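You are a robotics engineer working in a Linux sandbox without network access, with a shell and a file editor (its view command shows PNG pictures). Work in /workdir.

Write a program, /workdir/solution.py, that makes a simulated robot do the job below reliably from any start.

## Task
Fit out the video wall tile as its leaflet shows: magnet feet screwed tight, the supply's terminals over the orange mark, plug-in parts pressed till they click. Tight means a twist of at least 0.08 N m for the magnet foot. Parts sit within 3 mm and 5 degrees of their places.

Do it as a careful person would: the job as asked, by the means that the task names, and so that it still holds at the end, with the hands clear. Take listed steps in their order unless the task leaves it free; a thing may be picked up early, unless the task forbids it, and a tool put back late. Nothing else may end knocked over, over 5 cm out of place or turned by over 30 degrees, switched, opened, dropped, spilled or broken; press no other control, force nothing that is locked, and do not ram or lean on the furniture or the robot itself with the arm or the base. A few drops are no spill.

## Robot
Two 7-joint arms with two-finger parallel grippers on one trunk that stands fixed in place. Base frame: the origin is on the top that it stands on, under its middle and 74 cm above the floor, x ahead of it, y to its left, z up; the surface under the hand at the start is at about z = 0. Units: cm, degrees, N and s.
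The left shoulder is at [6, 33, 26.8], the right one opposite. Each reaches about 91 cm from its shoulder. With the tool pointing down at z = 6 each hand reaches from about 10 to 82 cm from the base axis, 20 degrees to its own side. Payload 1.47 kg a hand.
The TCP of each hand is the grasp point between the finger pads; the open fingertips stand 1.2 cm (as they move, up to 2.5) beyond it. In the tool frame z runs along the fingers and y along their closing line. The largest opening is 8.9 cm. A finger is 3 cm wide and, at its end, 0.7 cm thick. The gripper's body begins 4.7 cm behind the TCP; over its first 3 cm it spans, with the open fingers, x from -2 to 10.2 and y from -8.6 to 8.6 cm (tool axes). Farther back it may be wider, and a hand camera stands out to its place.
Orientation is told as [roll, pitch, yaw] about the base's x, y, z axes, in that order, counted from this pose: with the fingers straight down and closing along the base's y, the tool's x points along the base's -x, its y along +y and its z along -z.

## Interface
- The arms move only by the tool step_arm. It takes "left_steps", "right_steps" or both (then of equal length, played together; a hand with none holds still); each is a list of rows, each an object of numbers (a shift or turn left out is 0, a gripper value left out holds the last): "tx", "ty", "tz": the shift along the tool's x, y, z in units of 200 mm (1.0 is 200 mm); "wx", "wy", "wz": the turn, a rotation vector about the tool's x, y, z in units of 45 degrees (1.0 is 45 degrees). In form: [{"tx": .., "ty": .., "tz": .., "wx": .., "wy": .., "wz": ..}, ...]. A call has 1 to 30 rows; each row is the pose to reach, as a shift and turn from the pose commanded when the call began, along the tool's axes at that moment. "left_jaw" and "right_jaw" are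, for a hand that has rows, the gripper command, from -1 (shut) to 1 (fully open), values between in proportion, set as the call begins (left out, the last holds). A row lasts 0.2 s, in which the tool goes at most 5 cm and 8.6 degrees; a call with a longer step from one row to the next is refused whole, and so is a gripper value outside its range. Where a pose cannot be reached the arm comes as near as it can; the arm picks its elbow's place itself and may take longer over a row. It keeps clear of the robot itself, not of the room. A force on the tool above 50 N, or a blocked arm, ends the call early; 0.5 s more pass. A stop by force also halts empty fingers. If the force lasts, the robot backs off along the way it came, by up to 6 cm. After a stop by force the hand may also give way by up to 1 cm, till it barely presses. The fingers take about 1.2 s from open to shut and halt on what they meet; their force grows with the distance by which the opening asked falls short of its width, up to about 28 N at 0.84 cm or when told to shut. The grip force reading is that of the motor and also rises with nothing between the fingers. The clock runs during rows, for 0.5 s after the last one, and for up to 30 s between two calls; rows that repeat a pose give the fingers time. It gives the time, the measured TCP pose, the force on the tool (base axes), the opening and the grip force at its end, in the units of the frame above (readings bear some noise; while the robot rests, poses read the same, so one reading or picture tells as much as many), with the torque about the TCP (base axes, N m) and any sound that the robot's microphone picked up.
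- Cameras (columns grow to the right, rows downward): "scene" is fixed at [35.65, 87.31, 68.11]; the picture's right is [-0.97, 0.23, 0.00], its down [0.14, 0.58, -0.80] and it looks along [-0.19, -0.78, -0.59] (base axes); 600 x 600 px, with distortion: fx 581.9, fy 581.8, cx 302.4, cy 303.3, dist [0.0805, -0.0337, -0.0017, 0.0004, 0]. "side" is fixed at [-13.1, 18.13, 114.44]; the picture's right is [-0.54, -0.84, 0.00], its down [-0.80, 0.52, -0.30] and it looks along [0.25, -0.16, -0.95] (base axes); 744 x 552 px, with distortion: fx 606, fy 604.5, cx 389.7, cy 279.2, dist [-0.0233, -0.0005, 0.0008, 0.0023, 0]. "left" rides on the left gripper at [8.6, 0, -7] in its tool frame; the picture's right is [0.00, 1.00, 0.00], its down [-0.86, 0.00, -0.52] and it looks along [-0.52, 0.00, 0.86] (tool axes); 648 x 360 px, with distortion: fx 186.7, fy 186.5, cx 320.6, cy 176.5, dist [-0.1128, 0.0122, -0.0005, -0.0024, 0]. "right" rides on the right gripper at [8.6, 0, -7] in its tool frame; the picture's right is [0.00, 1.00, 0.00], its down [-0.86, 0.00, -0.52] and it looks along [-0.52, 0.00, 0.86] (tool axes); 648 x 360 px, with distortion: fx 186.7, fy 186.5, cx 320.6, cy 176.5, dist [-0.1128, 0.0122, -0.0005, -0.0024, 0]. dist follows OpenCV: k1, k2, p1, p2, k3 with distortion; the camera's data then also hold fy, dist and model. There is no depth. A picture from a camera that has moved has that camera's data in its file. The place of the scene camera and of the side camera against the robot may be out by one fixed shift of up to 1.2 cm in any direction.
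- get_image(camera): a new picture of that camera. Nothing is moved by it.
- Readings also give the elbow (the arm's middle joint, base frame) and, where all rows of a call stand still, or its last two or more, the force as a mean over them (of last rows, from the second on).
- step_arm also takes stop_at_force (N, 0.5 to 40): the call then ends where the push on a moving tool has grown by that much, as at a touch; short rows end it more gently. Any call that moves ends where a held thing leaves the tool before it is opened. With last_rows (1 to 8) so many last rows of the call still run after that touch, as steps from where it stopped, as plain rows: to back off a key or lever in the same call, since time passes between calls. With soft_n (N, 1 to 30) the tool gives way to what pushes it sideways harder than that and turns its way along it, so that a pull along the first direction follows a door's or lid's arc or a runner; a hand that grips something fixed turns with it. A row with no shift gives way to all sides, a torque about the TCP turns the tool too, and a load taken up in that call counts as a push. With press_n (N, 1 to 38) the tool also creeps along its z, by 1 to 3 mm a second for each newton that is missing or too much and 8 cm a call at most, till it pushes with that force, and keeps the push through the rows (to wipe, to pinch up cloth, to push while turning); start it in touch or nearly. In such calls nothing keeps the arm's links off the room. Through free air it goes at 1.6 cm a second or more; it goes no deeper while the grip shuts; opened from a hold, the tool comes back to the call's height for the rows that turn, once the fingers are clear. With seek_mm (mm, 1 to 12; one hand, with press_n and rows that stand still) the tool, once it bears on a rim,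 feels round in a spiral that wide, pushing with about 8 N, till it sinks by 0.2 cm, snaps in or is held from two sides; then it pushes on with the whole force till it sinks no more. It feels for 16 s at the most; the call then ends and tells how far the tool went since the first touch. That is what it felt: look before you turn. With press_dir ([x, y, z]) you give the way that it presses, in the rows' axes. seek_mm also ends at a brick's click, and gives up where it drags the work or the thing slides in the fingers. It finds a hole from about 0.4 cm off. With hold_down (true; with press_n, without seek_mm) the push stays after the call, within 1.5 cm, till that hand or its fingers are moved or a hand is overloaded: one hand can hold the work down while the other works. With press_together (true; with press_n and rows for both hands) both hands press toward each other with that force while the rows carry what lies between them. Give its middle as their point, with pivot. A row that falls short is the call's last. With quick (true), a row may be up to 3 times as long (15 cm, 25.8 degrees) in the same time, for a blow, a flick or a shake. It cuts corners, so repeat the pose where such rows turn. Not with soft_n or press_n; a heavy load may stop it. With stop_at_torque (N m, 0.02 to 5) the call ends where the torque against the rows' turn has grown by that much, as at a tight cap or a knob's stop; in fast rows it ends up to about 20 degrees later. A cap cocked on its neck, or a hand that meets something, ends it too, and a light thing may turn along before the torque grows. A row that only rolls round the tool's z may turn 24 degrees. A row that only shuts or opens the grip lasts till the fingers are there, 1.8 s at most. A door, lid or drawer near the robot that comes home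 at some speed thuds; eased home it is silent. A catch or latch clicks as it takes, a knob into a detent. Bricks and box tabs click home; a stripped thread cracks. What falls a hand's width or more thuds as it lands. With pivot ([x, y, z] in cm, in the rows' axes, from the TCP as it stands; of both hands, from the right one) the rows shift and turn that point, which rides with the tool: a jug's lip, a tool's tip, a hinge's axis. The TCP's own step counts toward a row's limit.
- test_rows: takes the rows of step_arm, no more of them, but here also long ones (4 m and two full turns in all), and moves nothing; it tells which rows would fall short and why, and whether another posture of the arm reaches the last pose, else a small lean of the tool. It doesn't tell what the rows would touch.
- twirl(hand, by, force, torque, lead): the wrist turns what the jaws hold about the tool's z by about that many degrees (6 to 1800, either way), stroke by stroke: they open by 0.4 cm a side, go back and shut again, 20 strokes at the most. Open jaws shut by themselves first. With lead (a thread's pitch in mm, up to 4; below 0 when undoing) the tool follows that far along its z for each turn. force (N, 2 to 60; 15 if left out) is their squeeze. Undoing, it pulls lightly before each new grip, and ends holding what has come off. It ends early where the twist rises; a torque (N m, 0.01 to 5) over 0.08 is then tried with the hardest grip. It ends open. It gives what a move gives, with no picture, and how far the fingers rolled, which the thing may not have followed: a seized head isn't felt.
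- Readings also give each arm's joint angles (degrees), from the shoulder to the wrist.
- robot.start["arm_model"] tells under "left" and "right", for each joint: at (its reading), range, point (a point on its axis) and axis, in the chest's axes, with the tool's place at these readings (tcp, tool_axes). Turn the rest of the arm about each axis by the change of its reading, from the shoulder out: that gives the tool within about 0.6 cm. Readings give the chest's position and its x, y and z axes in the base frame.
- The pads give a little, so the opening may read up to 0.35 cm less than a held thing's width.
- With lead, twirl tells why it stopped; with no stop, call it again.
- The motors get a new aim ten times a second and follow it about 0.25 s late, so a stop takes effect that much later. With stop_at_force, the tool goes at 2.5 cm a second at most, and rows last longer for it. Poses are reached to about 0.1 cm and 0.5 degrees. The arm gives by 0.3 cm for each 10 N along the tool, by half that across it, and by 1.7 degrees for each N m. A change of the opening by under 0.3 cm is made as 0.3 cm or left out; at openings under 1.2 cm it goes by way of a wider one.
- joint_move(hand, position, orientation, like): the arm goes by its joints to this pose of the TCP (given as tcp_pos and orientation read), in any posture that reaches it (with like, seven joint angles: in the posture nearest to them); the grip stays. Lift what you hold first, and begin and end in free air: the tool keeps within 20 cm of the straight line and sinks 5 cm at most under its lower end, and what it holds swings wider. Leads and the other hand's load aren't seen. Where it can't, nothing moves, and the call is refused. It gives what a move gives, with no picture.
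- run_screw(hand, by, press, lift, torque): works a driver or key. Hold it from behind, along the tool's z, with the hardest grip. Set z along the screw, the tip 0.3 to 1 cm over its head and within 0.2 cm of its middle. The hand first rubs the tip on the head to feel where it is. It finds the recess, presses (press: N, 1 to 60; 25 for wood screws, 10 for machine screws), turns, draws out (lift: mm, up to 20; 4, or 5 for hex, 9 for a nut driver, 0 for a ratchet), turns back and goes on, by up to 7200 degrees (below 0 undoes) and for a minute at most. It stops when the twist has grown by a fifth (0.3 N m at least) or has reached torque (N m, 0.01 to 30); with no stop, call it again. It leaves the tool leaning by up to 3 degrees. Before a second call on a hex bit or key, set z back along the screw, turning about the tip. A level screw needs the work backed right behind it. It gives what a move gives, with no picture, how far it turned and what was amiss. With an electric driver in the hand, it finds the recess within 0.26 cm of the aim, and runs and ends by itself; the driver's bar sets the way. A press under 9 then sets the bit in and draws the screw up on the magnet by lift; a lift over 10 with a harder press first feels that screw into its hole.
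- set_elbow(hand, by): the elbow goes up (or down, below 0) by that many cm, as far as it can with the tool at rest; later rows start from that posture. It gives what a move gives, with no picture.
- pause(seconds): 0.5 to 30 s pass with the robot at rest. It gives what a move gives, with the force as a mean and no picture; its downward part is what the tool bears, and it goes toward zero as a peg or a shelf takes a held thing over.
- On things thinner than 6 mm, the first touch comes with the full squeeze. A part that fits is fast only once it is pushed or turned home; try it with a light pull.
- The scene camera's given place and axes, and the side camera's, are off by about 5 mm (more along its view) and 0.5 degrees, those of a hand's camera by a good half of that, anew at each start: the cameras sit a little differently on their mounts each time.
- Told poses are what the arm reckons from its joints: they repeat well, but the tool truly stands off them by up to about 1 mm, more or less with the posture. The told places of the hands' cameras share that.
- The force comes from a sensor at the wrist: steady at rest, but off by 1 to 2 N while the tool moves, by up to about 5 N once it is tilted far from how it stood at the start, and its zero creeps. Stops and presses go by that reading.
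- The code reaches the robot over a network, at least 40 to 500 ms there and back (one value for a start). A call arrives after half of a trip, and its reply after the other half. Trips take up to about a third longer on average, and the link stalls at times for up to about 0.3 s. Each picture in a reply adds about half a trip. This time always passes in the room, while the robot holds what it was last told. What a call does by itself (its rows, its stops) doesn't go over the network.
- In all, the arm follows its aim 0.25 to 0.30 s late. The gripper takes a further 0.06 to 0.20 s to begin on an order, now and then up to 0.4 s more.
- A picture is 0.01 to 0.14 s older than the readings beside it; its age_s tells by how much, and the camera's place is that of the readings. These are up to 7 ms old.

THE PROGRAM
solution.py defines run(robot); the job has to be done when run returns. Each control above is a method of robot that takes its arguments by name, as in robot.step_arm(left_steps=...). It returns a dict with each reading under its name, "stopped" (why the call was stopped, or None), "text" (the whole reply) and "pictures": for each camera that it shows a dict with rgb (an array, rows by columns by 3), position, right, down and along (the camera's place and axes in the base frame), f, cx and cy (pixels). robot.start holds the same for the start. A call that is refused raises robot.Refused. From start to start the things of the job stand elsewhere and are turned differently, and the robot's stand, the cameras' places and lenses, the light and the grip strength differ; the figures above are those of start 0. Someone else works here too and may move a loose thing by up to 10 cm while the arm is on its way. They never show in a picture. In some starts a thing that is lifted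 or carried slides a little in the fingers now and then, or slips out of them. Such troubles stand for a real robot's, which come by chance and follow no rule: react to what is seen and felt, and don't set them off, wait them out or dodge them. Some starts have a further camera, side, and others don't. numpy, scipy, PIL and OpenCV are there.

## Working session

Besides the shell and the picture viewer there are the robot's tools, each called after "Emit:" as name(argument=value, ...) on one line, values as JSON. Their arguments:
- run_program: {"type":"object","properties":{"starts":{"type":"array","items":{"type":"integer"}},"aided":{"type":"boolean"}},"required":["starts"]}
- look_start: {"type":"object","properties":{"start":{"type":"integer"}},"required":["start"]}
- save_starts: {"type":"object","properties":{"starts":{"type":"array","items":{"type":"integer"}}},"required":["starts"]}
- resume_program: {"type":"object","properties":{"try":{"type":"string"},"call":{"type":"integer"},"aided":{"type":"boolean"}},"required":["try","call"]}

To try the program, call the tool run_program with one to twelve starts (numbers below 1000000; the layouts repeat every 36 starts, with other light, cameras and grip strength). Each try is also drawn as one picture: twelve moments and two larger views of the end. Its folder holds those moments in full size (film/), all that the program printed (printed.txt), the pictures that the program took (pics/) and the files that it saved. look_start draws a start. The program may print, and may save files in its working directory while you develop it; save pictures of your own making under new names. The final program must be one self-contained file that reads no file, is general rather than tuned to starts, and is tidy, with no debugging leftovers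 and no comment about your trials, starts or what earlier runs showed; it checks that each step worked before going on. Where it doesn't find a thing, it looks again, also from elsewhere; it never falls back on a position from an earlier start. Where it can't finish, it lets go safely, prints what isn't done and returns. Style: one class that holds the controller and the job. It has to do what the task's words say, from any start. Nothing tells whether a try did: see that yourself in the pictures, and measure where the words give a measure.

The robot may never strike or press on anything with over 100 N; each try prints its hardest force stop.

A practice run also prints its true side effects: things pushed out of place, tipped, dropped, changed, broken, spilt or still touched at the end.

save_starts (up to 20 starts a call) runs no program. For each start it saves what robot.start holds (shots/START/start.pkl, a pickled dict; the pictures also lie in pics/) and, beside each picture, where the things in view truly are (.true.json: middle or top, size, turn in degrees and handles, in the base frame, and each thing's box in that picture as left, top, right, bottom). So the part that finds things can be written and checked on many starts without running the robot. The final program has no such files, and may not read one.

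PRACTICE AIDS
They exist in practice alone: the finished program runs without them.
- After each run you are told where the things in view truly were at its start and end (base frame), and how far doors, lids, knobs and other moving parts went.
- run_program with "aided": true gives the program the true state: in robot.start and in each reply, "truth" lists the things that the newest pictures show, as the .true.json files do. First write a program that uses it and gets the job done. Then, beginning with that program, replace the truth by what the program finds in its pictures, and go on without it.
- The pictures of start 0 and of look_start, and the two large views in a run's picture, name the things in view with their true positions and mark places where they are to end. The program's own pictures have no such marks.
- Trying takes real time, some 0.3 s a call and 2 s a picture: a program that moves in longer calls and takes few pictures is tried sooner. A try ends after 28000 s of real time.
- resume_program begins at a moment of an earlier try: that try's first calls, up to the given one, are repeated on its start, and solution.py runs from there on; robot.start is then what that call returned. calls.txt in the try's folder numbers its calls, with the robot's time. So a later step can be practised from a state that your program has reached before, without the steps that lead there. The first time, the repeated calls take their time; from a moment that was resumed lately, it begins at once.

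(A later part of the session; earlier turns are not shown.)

View /workdir/runs/084_start221/film.png

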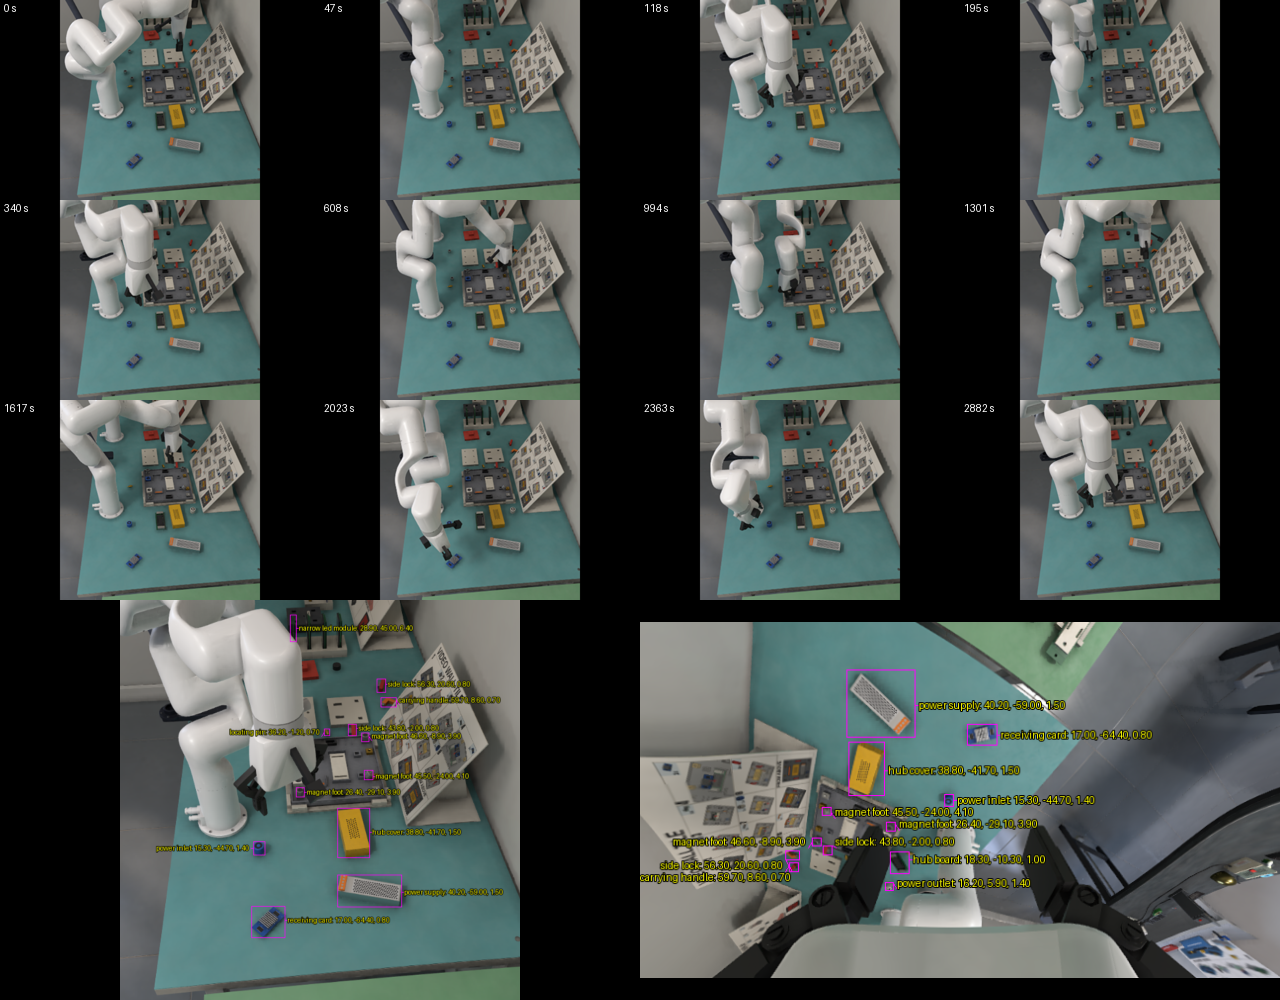

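```bash
cd /workdir; sed -n 420,840p solution.py
```

```text
        cv2.resize(layer, (patch.size * rest.scale,) * 2, interpolation=cv2.INTER_AREA), *[pad] * 4, border)
        for layer, border in ((patch.change, cv2.BORDER_CONSTANT), (patch.expected, cv2.BORDER_REPLICATE)))
    mixed, energy = np.dstack([change, -(change * expected).sum(-1)]), (change ** 2).sum(-1)
    zoom = (eye[2] - LEVEL) / (eye[2] - rest.height - min(patch.surface[(5 * patch.size // 2,) * 2], 2.4))
    turned = np.array([cv2.warpAffine(rest.picture, cv2.getRotationMatrix2D((pad, pad), -yaw, zoom),
                                      rest.picture.shape[:2]) for yaw in rest.yaws])
    contrast = (turned[..., :3] ** 2).sum() / len(turned) + cv2.matchTemplate(
        np.dstack([expected, (expected ** 2).sum(-1)]),
        (turned[..., :4] * turned[..., 3:4]).mean(0) * np.float32([-2, -2, -2, 1]), cv2.TM_CCORR)
    overlaps = [cv2.matchTemplate(mixed, layers[..., :4].copy(), cv2.TM_CCORR) for layers in turned]
    scores = [2 * overlap / (cv2.matchTemplate(energy + 0.004, layers[..., 4].copy(), cv2.TM_CCORR) + contrast)
              for overlap, layers in zip(overlaps, turned)]
    best, finds = np.max(scores, axis=0), []
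    for row, column in np.argwhere((best == ndimage.maximum_filter(best, pad)) & (best > least)):
        turn = np.argmax([score[row, column] for score in scores])
        ground = patch.surface[row * 5 // rest.scale, column * 5 // rest.scale]
        point = np.r_[patch.corner + (np.array([column, row]) + 0.5) / rest.scale, LEVEL]
        point += (eye - point) * (ground + rest.height - LEVEL) / (eye[2] - LEVEL)
        finds.append(Record(kind=rest.kind, rest=rest, body=rest.body, view=patch.view, score=best[row, column],
                            gain=(2 * overlaps[turn] - contrast)[row, column] / rest.scale ** 2,
                            place=flat(*point[:2], ground, rest.yaws[turn]) @ rest.pose))
    return sorted(finds, key=lambda find: -find.score)


def middle(thing):
    return carry(thing.place, thing.body.middle)


def blocks_of(things):
    return [block(thing.place, *box) for thing in things for box in thing.body.boxes]


def likeness(view, body, place, known):
    """How well a picture shows the body at a place, and not round it: 1 at best, 0 if it is hidden."""
    eye, centre = view.camera[:3, 3], carry(place, body.middle)
    facing = axes(np.cross(view.camera[:3, 1], centre - eye), centre - eye)
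    steps = np.linspace(-1, 1, int(np.clip(14 * body.radius, 36, 64))) * (body.radius + 0.7)
    grid = centre + np.stack(np.meshgrid(steps, steps), -1) @ facing[:, :2].T
    points = grid.reshape(-1, 3)
    hit, depth = cast(body, carry(inv(place), eye), carry(inv(place), points))
    shown = visible(view, eye + (points - eye) * np.minimum(depth, 1)[:, None])
    away, nearest = ndimage.distance_transform_edt((hit < 0).reshape(grid.shape[:2]), steps[1] - steps[0],
                                                   return_indices=True)
    wanted = body.tones[hit.reshape(away.shape)[tuple(nearest)].ravel()]
    shown &= wanted[:, 2] > 0
    inside, around = shown & (hit >= 0), shown & (away.ravel() > 0.15) & (away.ravel() < 0.8)
    if inside.sum() < 0.35 * (hit >= 0).sum() or around.sum() < 10:
        return 0.0
    seen, ground = sample(view.tones, project(view, grid)).reshape(-1, 3), backdrop(eye, known, points)[0]
    ground += np.median((seen - ground)[around], axis=0)
    seen, wanted = seen - ground, wanted - ground
    contrast = (wanted ** 2).sum(1)
    agreement = np.maximum(2 * (seen * wanted).sum(1) / ((seen ** 2).sum(1) + contrast + 1e-3), 0)
    weight = contrast / (contrast + 0.03) + 1e-6
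    return float(np.average(agreement[inside], weights=weight[inside])
                 * (1 - np.average(agreement[around] ** 2, weights=weight[around])))


# ---------------------------------------------------------------------- the things of the job

def resting(body, turn=np.eye(3), period=360):
    """A way to rest on level ground, and how that looks from above. The look repeats after period degrees."""
    corners = body.corners @ turn.T
    low, high = corners.min(0), corners.max(0)
    place = pose((*-(turn @ body.core.mean(0))[:2], -low[2]), turn)
    length = np.linalg.norm((high - low)[:2])
    scale = int(np.clip(round(18 / length), 2, 4))
    return Record(body=body, pose=place, period=period, scale=scale, height=0.8 * (high - low)[2], kind=None,
                  picture=top_view(body, place, scale, 0.6),
                  yaws=np.arange(0, period or 1, 10 if length > 9 else 15 if length > 4 else 30))


def grasps(use, width, tips, along=(0, 0, -1), closing=(0, 1, 0), cost=0.0):
    """Tool poses in a part's frame, with the camera to either side.

    The fingertips stand at one of the points tips, and the fingers point along a direction. use says what the
    grasp is good for: to fit the part, to give it to the other hand, or only to move it.
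    """
    turn = axes(np.cross(closing, along), along)
    return [Record(use=use, width=width, cost=cost + 0.5 * ((rank + 1) // 2) ** 2,
                   pose=pose(tip, turn @ rot("z", flip)) @ pose((0, 0, -tip_depth(width))))
            for rank, tip in enumerate(np.reshape(tips, (-1, 3))) for flip in (0, 180)]


def awkward(grasp):
    """Other forms of a grasp for tight places: with an end of the fingertips, and leaning about that end."""
    to_tips = pose((0, 0, tip_depth(grasp.width)))
    return [Record(use="move", width=grasp.width, cost=grasp.cost + extra,
                   pose=grasp.pose @ to_tips @ pose((-overlap * side, 0, 0)) @ pose(turn=rot("y", side * lean))
                   @ pose((1.5 * side, 0, 0)) @ inv(to_tips))
            for overlap, extra, leans in ((0.45, 0.5, (0, 12, 23, 34, 45)), (0.2, 4, (0, 12)))
            for side in (-1, 1) for lean in leans]


def prods(turn, rear, crest):
    """Poses of the shut hand, turned a given way, to move a part along x: behind its rear, and on its crest.

    Behind it, the fingertips stand near the ground, or high enough to pass over the tile's rim or its sockets.
    """
    balls = finger_spheres(0)
    centres = balls[:, :3] @ turn.T
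    under = centres[:, 2] - balls[:, 3]
    under, lowest = under - under.min(), under.min()
    tip = np.r_[centres[under < 0.2, :2].mean(0), lowest]
    places = [("drag", 7 + abs(side), crest - tip + (0, side, 0)) for side in (0, -0.4, 0.4)]
    for level in (0.25, 0.68, 1.08, 1.5):
        pushing = under < crest[2] - level - 0.25
        if pushing.any():
            front = (centres[:, 0] + balls[:, 3])[under < crest[2] - level].max()
            places += [("push", level + abs(side), (rear - 0.4 - front, side - tip[1], level - lowest))
                       for side in (0, -0.7, 0.7)]
    return [Record(use=use, width=0, cost=cost, pose=pose(place, turn)) for use, cost, place in places]


def kind(name, rests, seats=(), holds=(), rim=0.8, joint="plugged", fallen=()):
    """A kind of thing. The first rest is the one in which it is fitted; fallen ones are looked for after a fall.

    Seats are in the tile's frame and lie rim below the top of their sockets.
    """
    body, period = rests[0].body, rests[0].period
    low, high = body.corners.min(0), body.corners.max(0)
    half = (high - low) / 2
    radius = max(half[2], 0.9)
    spread = [np.linspace(-1, 1, int(np.ceil(side / radius))) * max(side - 0.7 * radius, 0) for side in half[:2]]
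    made = Record(name=name, rests=rests, fallen=list(fallen), body=body, rim=rim, joint=joint,
                  seats=[flat(*seat) for seat in seats],
                  grasps=list(holds) + [other for grasp in holds if grasp.use == "move" for other in awkward(grasp)],
                  turns=np.array([flat(0, 0, 0, yaw) for yaw in range(0, 360, period or 15)]),
                  balls=np.array([(x, y, half[2], 1.2 * radius) for x, y in itertools.product(*spread)]))
    for rest in rests + made.fallen:
        rest.kind = made
    return made


# Where a hand waits before it comes down, empty and with a part, and before it closes in on a part in the other hand.
HOVER, LOW_HOVER = pose((0, 0, -6)), pose((0, 0, -3.5))
STAND_OFF = (pose((-4, 0, -6)), pose((0.5, 0, -2.5)))
# The axis of a foot that is carried aslant: three steps of lean, each to twelve sides.
LEANS = np.array([rot("z", yaw) @ rot("y", angle) @ (0, 0, 1) for angle in (20, 40, 60) for yaw in range(0, 360, 30)])
# How the shut hand may be turned to push or drag a part.
PRODS = [lean @ rot("z", yaw) @ DOWN for yaw in range(0, 360, 90)
         for lean in [np.eye(3)] + [rot(axis, angle) for axis in "xy" for angle in (-45, -22, 22, 45)]]
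# Spots round the tile, in its frame, from which the whole table is seen.
SPOTS = ((3, -7), (3, 7), (21, 36), (-2, 36), (-25, 36), (-25, 12), (-25, -12), (-25, -36), (-2, -36), (21, -36))
MOUNT = pose((8.6, 0, -7), axes((0, 1, 0), (-0.5175, 0, 0.8557)))
OPEN_PADS = shape(slab("black", 1.45, 0.375, -2.95, 1.06, both(0, 4.845)),
                  slab(None, 1.55, 0.4, -3.2, 0.5, both(0, 5.5)), slab(None, 1.7, 3.2, -7, -2.5, both(0, 7.7)))

# The tile's frame lies on the table under its middle; x runs from the power sockets to the pins' sockets.
TILE = shape(
    slab("grey", 12.2, 12.2, 0, 2.4),
    slab("grey", 1, 1, 2.4, 3.39, mirrored(10.1, 10.1)), slab("silver", 1, 1, 3.39, 3.4, mirrored(10.1, 10.1)),
    drum("black", 0.21, 3.4, 3.41, mirrored(10.1, 10.1)),
    slab("yellow", 0.92, 0.92, 2.4, 3.4, both(10.6, 5.2)), drum("black", 0.32, 3.4, 3.41, both(10.6, 5.2)),
    slab("grey", 1, 1, 2.4, 3.4, both(7, 4.4)), slab("black", 0.51, 0.51, 3.4, 3.41, both(6.97, 4.39)),
    slab("white", 2.12, 5.24, 2.98, 2.99, (1.4, 0)), slab("black", 1.61, 0.2, 2.99, 3, both(1.4, 4)),
    slab("grey", 1.8, 0.9, 2.4, 3.4, both(0, 10.15)), slab("black", 1.25, 0.51, 3.4, 3.41, both(0, 10.15)),
    slab("grey", 2.45, 0.2, 2.4, 3.6, both(1.4, 5.8)), slab("grey", 2.6, 0.15, 2.4, 3.4, both(-5.2, 7.25)),
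    slab("grey", 0.15, 1.85, 2.4, 3.4, both(-2.8, 5.35) + both(-7.6, 5.35)),
    slab("orange", 1.93, 0.63, 2.4, 2.43, (-5.2, -6.1)), slab("blue", 1.52, 1.52, 2.4, 3.4, (-10.2, 4.6)),
    slab("white", 1.52, 1.52, 3.39, 3.4, (-10.2, -4.6)), drum("dark", 0.91, 3.4, 3.41, (-10.2, -4.6)),
    slab(None, 0.2, 12.5, 0, 3, mirrored(12.3, 0)), slab(None, 12.5, 0.2, 0, 3, mirrored(0, 12.3)),
    slab(None, 13.75, 13.75, 0, 1), spacing=0.4)
TILE_REST = resting(TILE)
FIXTURE = shape(slab("silver", 13.75, 13.75, 0, 1), slab("grey", 0.2, 12.55, 0, 3, mirrored(12.35, 0)),
                slab("grey", 12.55, 0.2, 0, 3, mirrored(0, 12.35)), slab("silver", 0.55, 2, 0, 2.2, mirrored(13.2, 10.5)),
                slab("silver", 2, 0.55, 0, 2.2, mirrored(10.5, 13.2)), spacing=9)
# The leaflet leans away from the tile; its frame lies in the middle of its lower edge, with z up along its face.
LEAFLET = shape(slab("white", 0.15, 21, 0, 30.5, (0.15, 0)), spacing=1.0)
LEAFLET_STAND = shape(slab("silver", 9.6, 21, 0, 0.2, (9.7, 0)), spacing=9)
LEAFLET_LEAN = pose((0, 0, 0.1), rot("y", 30))
HOLDERS = (
    kind("magnet holder", [resting(shape(
        slab("white", 4.87, 8.08, 0, 1.3),
        drum("dark", 0.3, 1.3, 1.31, mirrored(2.7, 5.57) + mirrored(2.7, 0))), period=180)]),
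    kind("lock holder", [resting(shape(
        slab("white", 5.85, 6.85, 0, 1.3), slab("grey", 1.25, 0.5, 1.3, 1.31, both(-2.58, 3.28)),
        slab("grey", 0.5, 0.5, 1.3, 1.31, both(3.56, 4.4))))]))

# A part's frame lies under its middle as it is fitted, with x along its length.
SIDE, OVER = rot("x", 90), rot("x", 180)
X, Y, Z = np.eye(3)
FOOT = shape(drum("grey", 0.2, 0, 0.7), drum("silver", 0.98, 0.7, 0.71), drum("steel", 0.98, 0.71, 2.28),
             drum("silver", 0.98, 2.28, 2.29), drum("dark", 0.68, 2.29, 2.3))
LYING_FOOT = shape(drum("dark", 0.2, 0, 0.7), drum("dark", 0.98, 0.7, 0.71), drum("silver", 0.98, 0.71, 2.29),
                   drum("black", 0.68, 2.29, 2.3))
BOARD = shape(slab("green", 5.4, 2.3, 0.6, 0.8), slab("dark", 3.3, 1.74, 0.8, 1.3),
              slab("black", 2.44, 0.17, 1.3, 1.31, both(0, 1.19)), slab("silver", 0.7, 1.74, 0.8, 1.7, mirrored(4.55, 0)),
              slab("gold", 0.15, 1.5, 0, 0.6, mirrored(4, 0)))
CARD = shape(slab("blue", 3.4, 1.8, 0.52, 0.7), slab("silver", 1.55, 1.5, 0.7, 1.53),
             slab("dark", 0.53, 0.66, 0.7, 0.8, mirrored(2.48, 0)), slab("gold", 2.3, 0.12, 0, 0.52, both(0, 1.19)))
COVER = shape(slab("yellow", 6.45, 2.9, 0, 3))
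SUPPLY = shape(slab("steel", 7.02, 2.22, 0, 2.39), slab("white", 7.02, 2.22, 2.39, 2.4),
               slab("orange", 0.66, 1.98, 2.4, 2.9, (6.14, 0)))
INLET, OUTLET = (shape(drum(colour, 0.85, 0, 0.8), drum(colour, 1.3, 0.8, 2.78), drum("dark", 0.9, 2.78, 2.79),
                       drum(colour, 0.5, 2.79, 2.8)) for colour in ("blue", "white"))
LOCK = shape(slab("red", 2.65, 0.8, 0.8, 2.08), slab("silver", 1.22, 0.48, 0, 0.8))
PIN = shape(drum("gold", 0.27, 0, 0.8), drum("gold", 0.62, 0.8, 2.1), drum("gold", 0.62, 2.1, 2.9, taper=0.42))
HANDLE = shape(slab("orange", 5.05, 0.7, 2.85, 4.17), slab("orange", 0.62, 0.68, 0.8, 2.85, mirrored(4.43, 0)),
               slab("silver", 0.48, 0.48, 0, 0.8, mirrored(4.4, 0)))


def along_length(height, *offsets):
    return [(x, 0, height) for x in dict.fromkeys([0] + [side * offset for offset in offsets for side in (1, -1)])]


def from_above(width, height, slide=0.0, *ends):
    """The grasps of an upright part: in its middle or a little to either side, and to move it, at its ends too."""
    return grasps("fit", width, along_length(height, slide)) + grasps("move", width, along_length(height, *ends))


def from_below(width, height, x=0.0, closing=Y):
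    """The grasps of a part that lies upside down; they leave its top to the other hand."""
    return grasps("give", width, along_length(height, x)[-2:], Z, closing)


def plug(name, body, y):
    return kind(name, [resting(body, period=0)], [(-10.2, y, 2.6, 0)],
                from_above(2.6, 1.2) + from_below(1.7, 0.65) + grasps("give", 1.7, (0, -0.8, -0.98), -Y, X)
                + grasps("move", 2.6, (0, -0.9, 1.8), -Y, X), fallen=[resting(body, SIDE), resting(body, OVER, 0)])


# The parts in the leaflet's order.
PARTS = (
    kind("magnet foot", [resting(FOOT, period=0), resting(LYING_FOOT, SIDE)],
         [(*place, 2.7, 0) for place in mirrored(10.1, 10.1)],
         from_above(1.96, 1.1) + grasps("fit", 1.96, (0, 0, 1.45), cost=1.5) + from_below(0.4, 0.58)
         + grasps("give", 1.96, (0, -0.7, -0.35), -Y, X) + grasps("move", 1.96, (0, -0.7, 1.5), -Y, X)
         + grasps("move", 2.3, (0, -0.7, 1.15), -Y, Z) + grasps("move", 1.6, [(0, 0.28, 1.5), (0, 0.52, 1.5)], -Y, Z, 1)
         + grasps("move", 1.96, (0, 0, 1.9), Z),
         0.7, "screwed", [resting(FOOT, OVER, 0), resting(FOOT, rot("x", 42))]),
    kind("hub board", [resting(BOARD, period=180)], [(1.4, 0, 2.47, 90)],
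         from_above(4.6, 0.25, 1.5, 3.8) + grasps("move", 3.48, along_length(0.95, 4.55)[1:])
         + from_below(4.6, 1.3, 3.6),
         0.52, fallen=[resting(BOARD, OVER, 180)]),
    kind("receiving card", [resting(CARD, period=180)], [(1.4, 0, 3.25, 90)],
         from_above(3.0, 0.82) + grasps("move", 6.8, (0, 0, 0.2), -Z, X) + from_below(6.8, 1.2, closing=X)
         + grasps("move", 3.6, along_length(0.2, 2.4)[1:], cost=0.5) + grasps("move", 3.6, (0, 0, 1.2), Z),
         0.53, fallen=[resting(CARD, OVER, 180)]),
    kind("hub cover", [resting(COVER, period=180)], [(1.4, 0, 2.4, 90)],
         from_above(5.8, 1.3, 1.5, 3.8) + from_below(5.8, 1.7, 3.8)
         + grasps("give", 3.0, [(x, 0, 1.5) for x in (-5.2, 5.2)], -Y, Z), 1.2, "laid",
         [resting(COVER, OVER, 180), resting(COVER, SIDE, 180)]),
    kind("power supply", [resting(SUPPLY)], [(-5.2, 0, 2.4, -90)],
         from_above(4.4, 1.2, 1.2, 3, 4.6) + from_below(4.4, 1.7, 3.5)
         + [grasp for side in (-Y, Y) for grasp in grasps("give", 2.4, [(x, 0, 1.2) for x in (-3.5, 3.5)], side, Z)],
         1.0, "laid", [resting(SUPPLY, turn) for turn in (OVER, SIDE, SIDE.T)]),
    plug("power inlet", INLET, 4.6),
    plug("power outlet", OUTLET, -4.6),
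    kind("side lock", [resting(LOCK, period=180), resting(LOCK, SIDE)], [(0, side * 10.15, 2.6, 0) for side in (-1, 1)],
         from_above(1.6, 1.0) + from_below(5.3, 1.7, closing=X)
         + grasps("give", 5.3, [(0, -0.55, 0.5), (0, -0.55, 1.4)], -Y, X) + grasps("move", 5.3, (0, -0.55, 1.4), -Y, X)
         + grasps("move", 2.08, (0, -0.55, 1.04), -Y, Z) + grasps("move", 1.6, (0, 0, 1.7), Z),
         fallen=[resting(LOCK, OVER, 180)]),
    kind("locating pin", [resting(PIN, period=0), resting(PIN, SIDE)], [(10.6, side * 5.2, 2.6, 0) for side in (-1, 1)],
         from_above(1.24, 1.0) + grasps("give", 0.54, (0, -0.42, -1), -Y, X)
         + grasps("move", 1.24, (0, -0.42, 1.45), -Y, X) + grasps("move", 2.9, (0, -0.42, 1.45), -Y, Z)),
    kind("carrying handle", [resting(HANDLE, period=180), resting(HANDLE, SIDE)], [(6.97, 0, 2.6, 90)],
         from_above(1.4, 2.7) + from_below(1.36, 2.4, 4.43)
         + grasps("give", 1.24, [(x, -0.48, 1.1) for x in (-4.43, 4.43)], -Y, X)
         + grasps("move", 1.32, [(x, -0.48, 3.51) for x in (0, -2, 2)], -Y, Z)
         + grasps("move", 1.24, [(x, -0.48, 1.1) for x in (-4.43, 4.43)], -Y, X), fallen=[resting(HANDLE, OVER, 180)]))


class Setback(Exception):
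    """A step did not work."""


class TileFitter:
    """Finds the tile and its parts with the hand cameras and fits them one after the other."""

    def __init__(self, robot):
        self.robot = robot
        self.state = robot.start
        self.random = np.random.default_rng(0)
        self.arms = {hand: self.read_arm(hand) for hand in HANDS}
        self.homes = {hand: self.home_postures(hand) for hand in HANDS}
        self.cameras = {hand: self.read_camera(hand) for hand in HANDS}
        self.held = dict.fromkeys(HANDS)
        self.failed = {hand: [] for hand in HANDS}
        self.tile = self.leaflet = None
        self.holders, self.loose, self.fitted, self.album = [], [], [], []
        self.upset, self.phantoms, self.misses = [], [], []
        self.slipped_at, self.setbacks, self.searches = None, 0, 0
        self.sounds, self.unloaded = "", np.zeros(3)

    def log(self, *words):
        print(f"[{self.state['time']:.0f} s]", *words)

    # ------------------------------------------------------------------ kinematics

    def read_arm(self, hand):
        """The arm's joint axes and spheres, turned back to zero joint angles."""
        model = self.state["arm_model"][hand]
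        frame = pose(self.state["chest position"], np.array(self.state["chest axes"]).T)
        directions, points = [], []
        for axis, point, angle in zip(model["axis"], model["point"], model["at"]):
            directions.append(frame[:3, :3] @ unit(axis))
            points.append(carry(frame, point))
            frame = frame @ pose(point) @ pose(turn=rot(axis, -angle)) @ pose(-np.array(point))
        tool = frame @ pose(model["tcp"], Rotation.from_matrix(np.array(model["tool_axes"]).T).as_matrix())
        mirror = np.array([1, 1 if hand == "right" else -1, 1])
        balls = np.array([(*(points[0] + centre * mirror), radius, link) for link, first, last, radius in LINKS
                          for centre in np.linspace(first, last, 2 + int(np.linalg.norm(np.subtract(first, last)) / 6))])
        cross = np.array([np.cross(np.eye(3), axis) for axis in directions])
        return Record(axes=np.array(directions), points=np.array(points), tool=tool, cross=cross,
                      limits=np.array(model["range"]), balls=balls[:, :4], links=balls[:, 4].astype(int))

    def link_frames(self, hand, joints):
        arm = self.arms[hand]
        angles = np.radians(np.atleast_2d(joints))[..., None, None]
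        steps = np.zeros(angles.shape[:2] + (4, 4))
        steps[..., :3, :3] = np.eye(3) + np.sin(angles) * arm.cross + (1 - np.cos(angles)) * (arm.cross @ arm.cross)
        steps[..., :3, 3] = arm.points - (steps[..., :3, :3] @ arm.points[..., None])[..., 0]
        steps[..., 3, 3] = 1
        frames = np.tile(np.eye(4), (len(steps), 8, 1, 1))
        for joint in range(7):
            frames[:, joint + 1] = frames[:, joint] @ steps[:, joint]
        return frames

    def forward(self, hand, joints):
        return self.link_frames(hand, joints)[:, 7] @ self.arms[hand].tool

    def inverse(self, hand, goals, joints, swivel=1.0):
        """Joint angles for tool poses, from seeds; also tells which were reached within the joints' ranges."""
        arm = self.arms[hand]
        goals = np.broadcast_to(goals, (len(joints), 4, 4))
        joints, missed = np.array(joints, float), np.ones(len(joints))
        mobility = np.array([1, 1, swivel, 1, 1, 1, 1])
        busy = np.arange(len(joints))
        for _ in range(30):
            frames = self.link_frames(hand, joints[busy])
            tool = frames[:, 7] @ arm.tool
            turn = goals[busy, :3, :3] @ tool[:, :3, :3].transpose(0, 2, 1)
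            error = np.c_[(goals[busy, :3, 3] - tool[:, :3, 3]) / 30, Rotation.from_matrix(turn).as_rotvec()]
            missed[busy] = np.linalg.norm(error, axis=1)
            direction = (frames[:, :7, :3, :3] @ arm.axes[..., None])[..., 0]
            point = (frames[:, :7, :3, :3] @ arm.points[..., None])[..., 0] + frames[:, :7, :3, 3]
            lever = np.cross(direction, tool[:, None, :3, 3] - point) / 30
            jacobian = np.concatenate([lever, direction], 2) * mobility[:, None]
            error *= np.minimum(1, 0.6 / np.maximum(missed[busy], 1e-9))[:, None]
            square = jacobian.transpose(0, 2, 1) @ jacobian + 0.002 * np.eye(6)
            joints[busy] += np.degrees((jacobian @ np.linalg.solve(square, error[..., None]))[..., 0]) * mobility
            joints[busy, :6] = np.clip(joints[busy, :6], arm.limits[:6, 0] + 4, arm.limits[:6, 1] - 4)
            busy = busy[missed[busy] > 1e-3]
            if not len(busy):
                break
        joints[:, 6] = (joints[:, 6] + 180) % 360 - 180
        return joints, (missed < 3e-3) & (np.abs(joints[:, 6]) < arm.limits[6, 1] - 12)

    def postures(self, hand, goals, flips=FLIPS):
        """Elbow-up joint angles for tool poses, and which are in reach. Near the arm's own foot the wrist flips over."""
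        arm, goals = self.arms[hand], np.reshape(goals, (-1, 4, 4))
        sense = np.sign(arm.axes[0, 2])

        def solve(seeds, targets):
            rolled = self.forward(hand, seeds)[:, :3, :3].transpose(0, 2, 1) @ targets[:, :3, :3]
            seeds[:, 6] = sense * heading((rolled[:, 0, 0] + rolled[:, 1, 1], rolled[:, 1, 0] - rolled[:, 0, 1]))
            found, reached = self.inverse(hand, targets, seeds, 0.12)
            return found, np.where(reached, self.strain(found), np.inf)

        wrist = goals[:, :3, 3] - 24.7 * goals[:, :3, 2] - arm.points[0]
        bearing, reach, still = sense * heading(wrist.T), np.hypot(wrist[:, 0], wrist[:, 1]), np.zeros(len(goals))
        joints, strain = solve(np.c_[bearing, np.interp(reach, (20, 70), (-45, 50)), still,
                                     np.interp(reach, (20, 70), (165, 60)), still, still + 65, still], goals)
        for flip in flips:
            near = np.flatnonzero((reach < 26) & (strain > 2))
            if len(near):
                seeds = np.tile(flip, (len(near), 1))
                seeds[:, 0] += bearing[near]
                flipped, other = solve(seeds, goals[near])
                better = other < strain[near]
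                joints[near[better]], strain[near[better]] = flipped[better], other[better]
        return joints, np.isfinite(strain)

    def home_postures(self, hand):
        """Where an arm waits: high and out to its own side, or turned to the back to leave all the room."""
        arm = self.arms[hand]
        homes = self.postures(hand, [pose(arm.points[0] + (reach, 0, 12), rot("z", 180) @ DOWN) for reach in (34, 42)])[0]
        homes[:, 0] = np.sign(arm.axes[0, 2] * arm.points[0, 1]) * np.array([60, 157])
        return homes

    def strain(self, joints):
        """How awkward postures are: near a joint's end, stretched out, or with a straight or flipped wrist."""
        joints = np.abs(np.atleast_2d(joints))
        return (np.maximum(joints[:, 6] - 125, 0) / 35 + np.maximum(joints[:, 3] - 160, 0) / 10
                + np.interp(joints[:, 3], (25, 42, 55), (5, 0.65, 0)) + np.maximum(30 - joints[:, 5], 0) / 15
                + joints[:, 2] / 90 + np.clip(joints[:, 4] - 90, 0, 40) / 40 + np.maximum(joints[:, 4] - 150, 0) / 15)

    def failures_near(self, hand, joints):
        """For each posture, how often a step has failed in one like it; less so if the hand was rolled another way."""
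        near = [np.abs(joints - failed) < 9 for failed in self.failed[hand]]
        return sum(0.7 * alike.all(-1) + 0.3 * alike[..., :6].all(-1) for alike in near)

    # ------------------------------------------------------------------ clearance

    def hand_spheres(self, hand, width=None):
        """Spheres in the tool frame of the gripper at an opening, or else of it as it is and of what it holds."""
        balls = [finger_spheres(self.width(hand) if width is None else width), HAND_BODY + (0, 0, 0, 0.4)]
        part = self.held[hand] if width is None else None
        if part is not None:
            own = part.kind.balls
            balls.append(np.c_[carry(part.in_hand, own[:, :3]), own[:, 3]])
        return np.vstack(balls)

    def arm_spheres(self, hand, joints, width=None):
        """Centres, radii and link numbers of all spheres of an arm; the hand counts as link 7."""
        arm, own = self.arms[hand], self.hand_spheres(hand, width)
        points = np.vstack([arm.balls[:, :3], carry(arm.tool, own[:, :3])])
        links = np.r_[arm.links, [7] * len(own)]
        frames = self.link_frames(hand, joints)[:, links]
        centres = (frames[..., :3, :3] @ points[..., None])[..., 0] + frames[..., :3, 3]
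        return centres, np.r_[arm.balls[:, 3], own[:, 3]], links

    def arm_clearance(self, hand, joints, other, width=None):
        """Gap between an arm and the other one."""
        centres, radii, links = self.arm_spheres(hand, joints, width)
        far, far_radii, far_links = self.arm_spheres(OTHER[hand], other)
        return sphere_gaps(centres[:, links >= 2], radii[links >= 2], far, far_radii + BERTH * (far_links <= 2))

    def robot_clearance(self, hand, joints, width=None, other=None):
```

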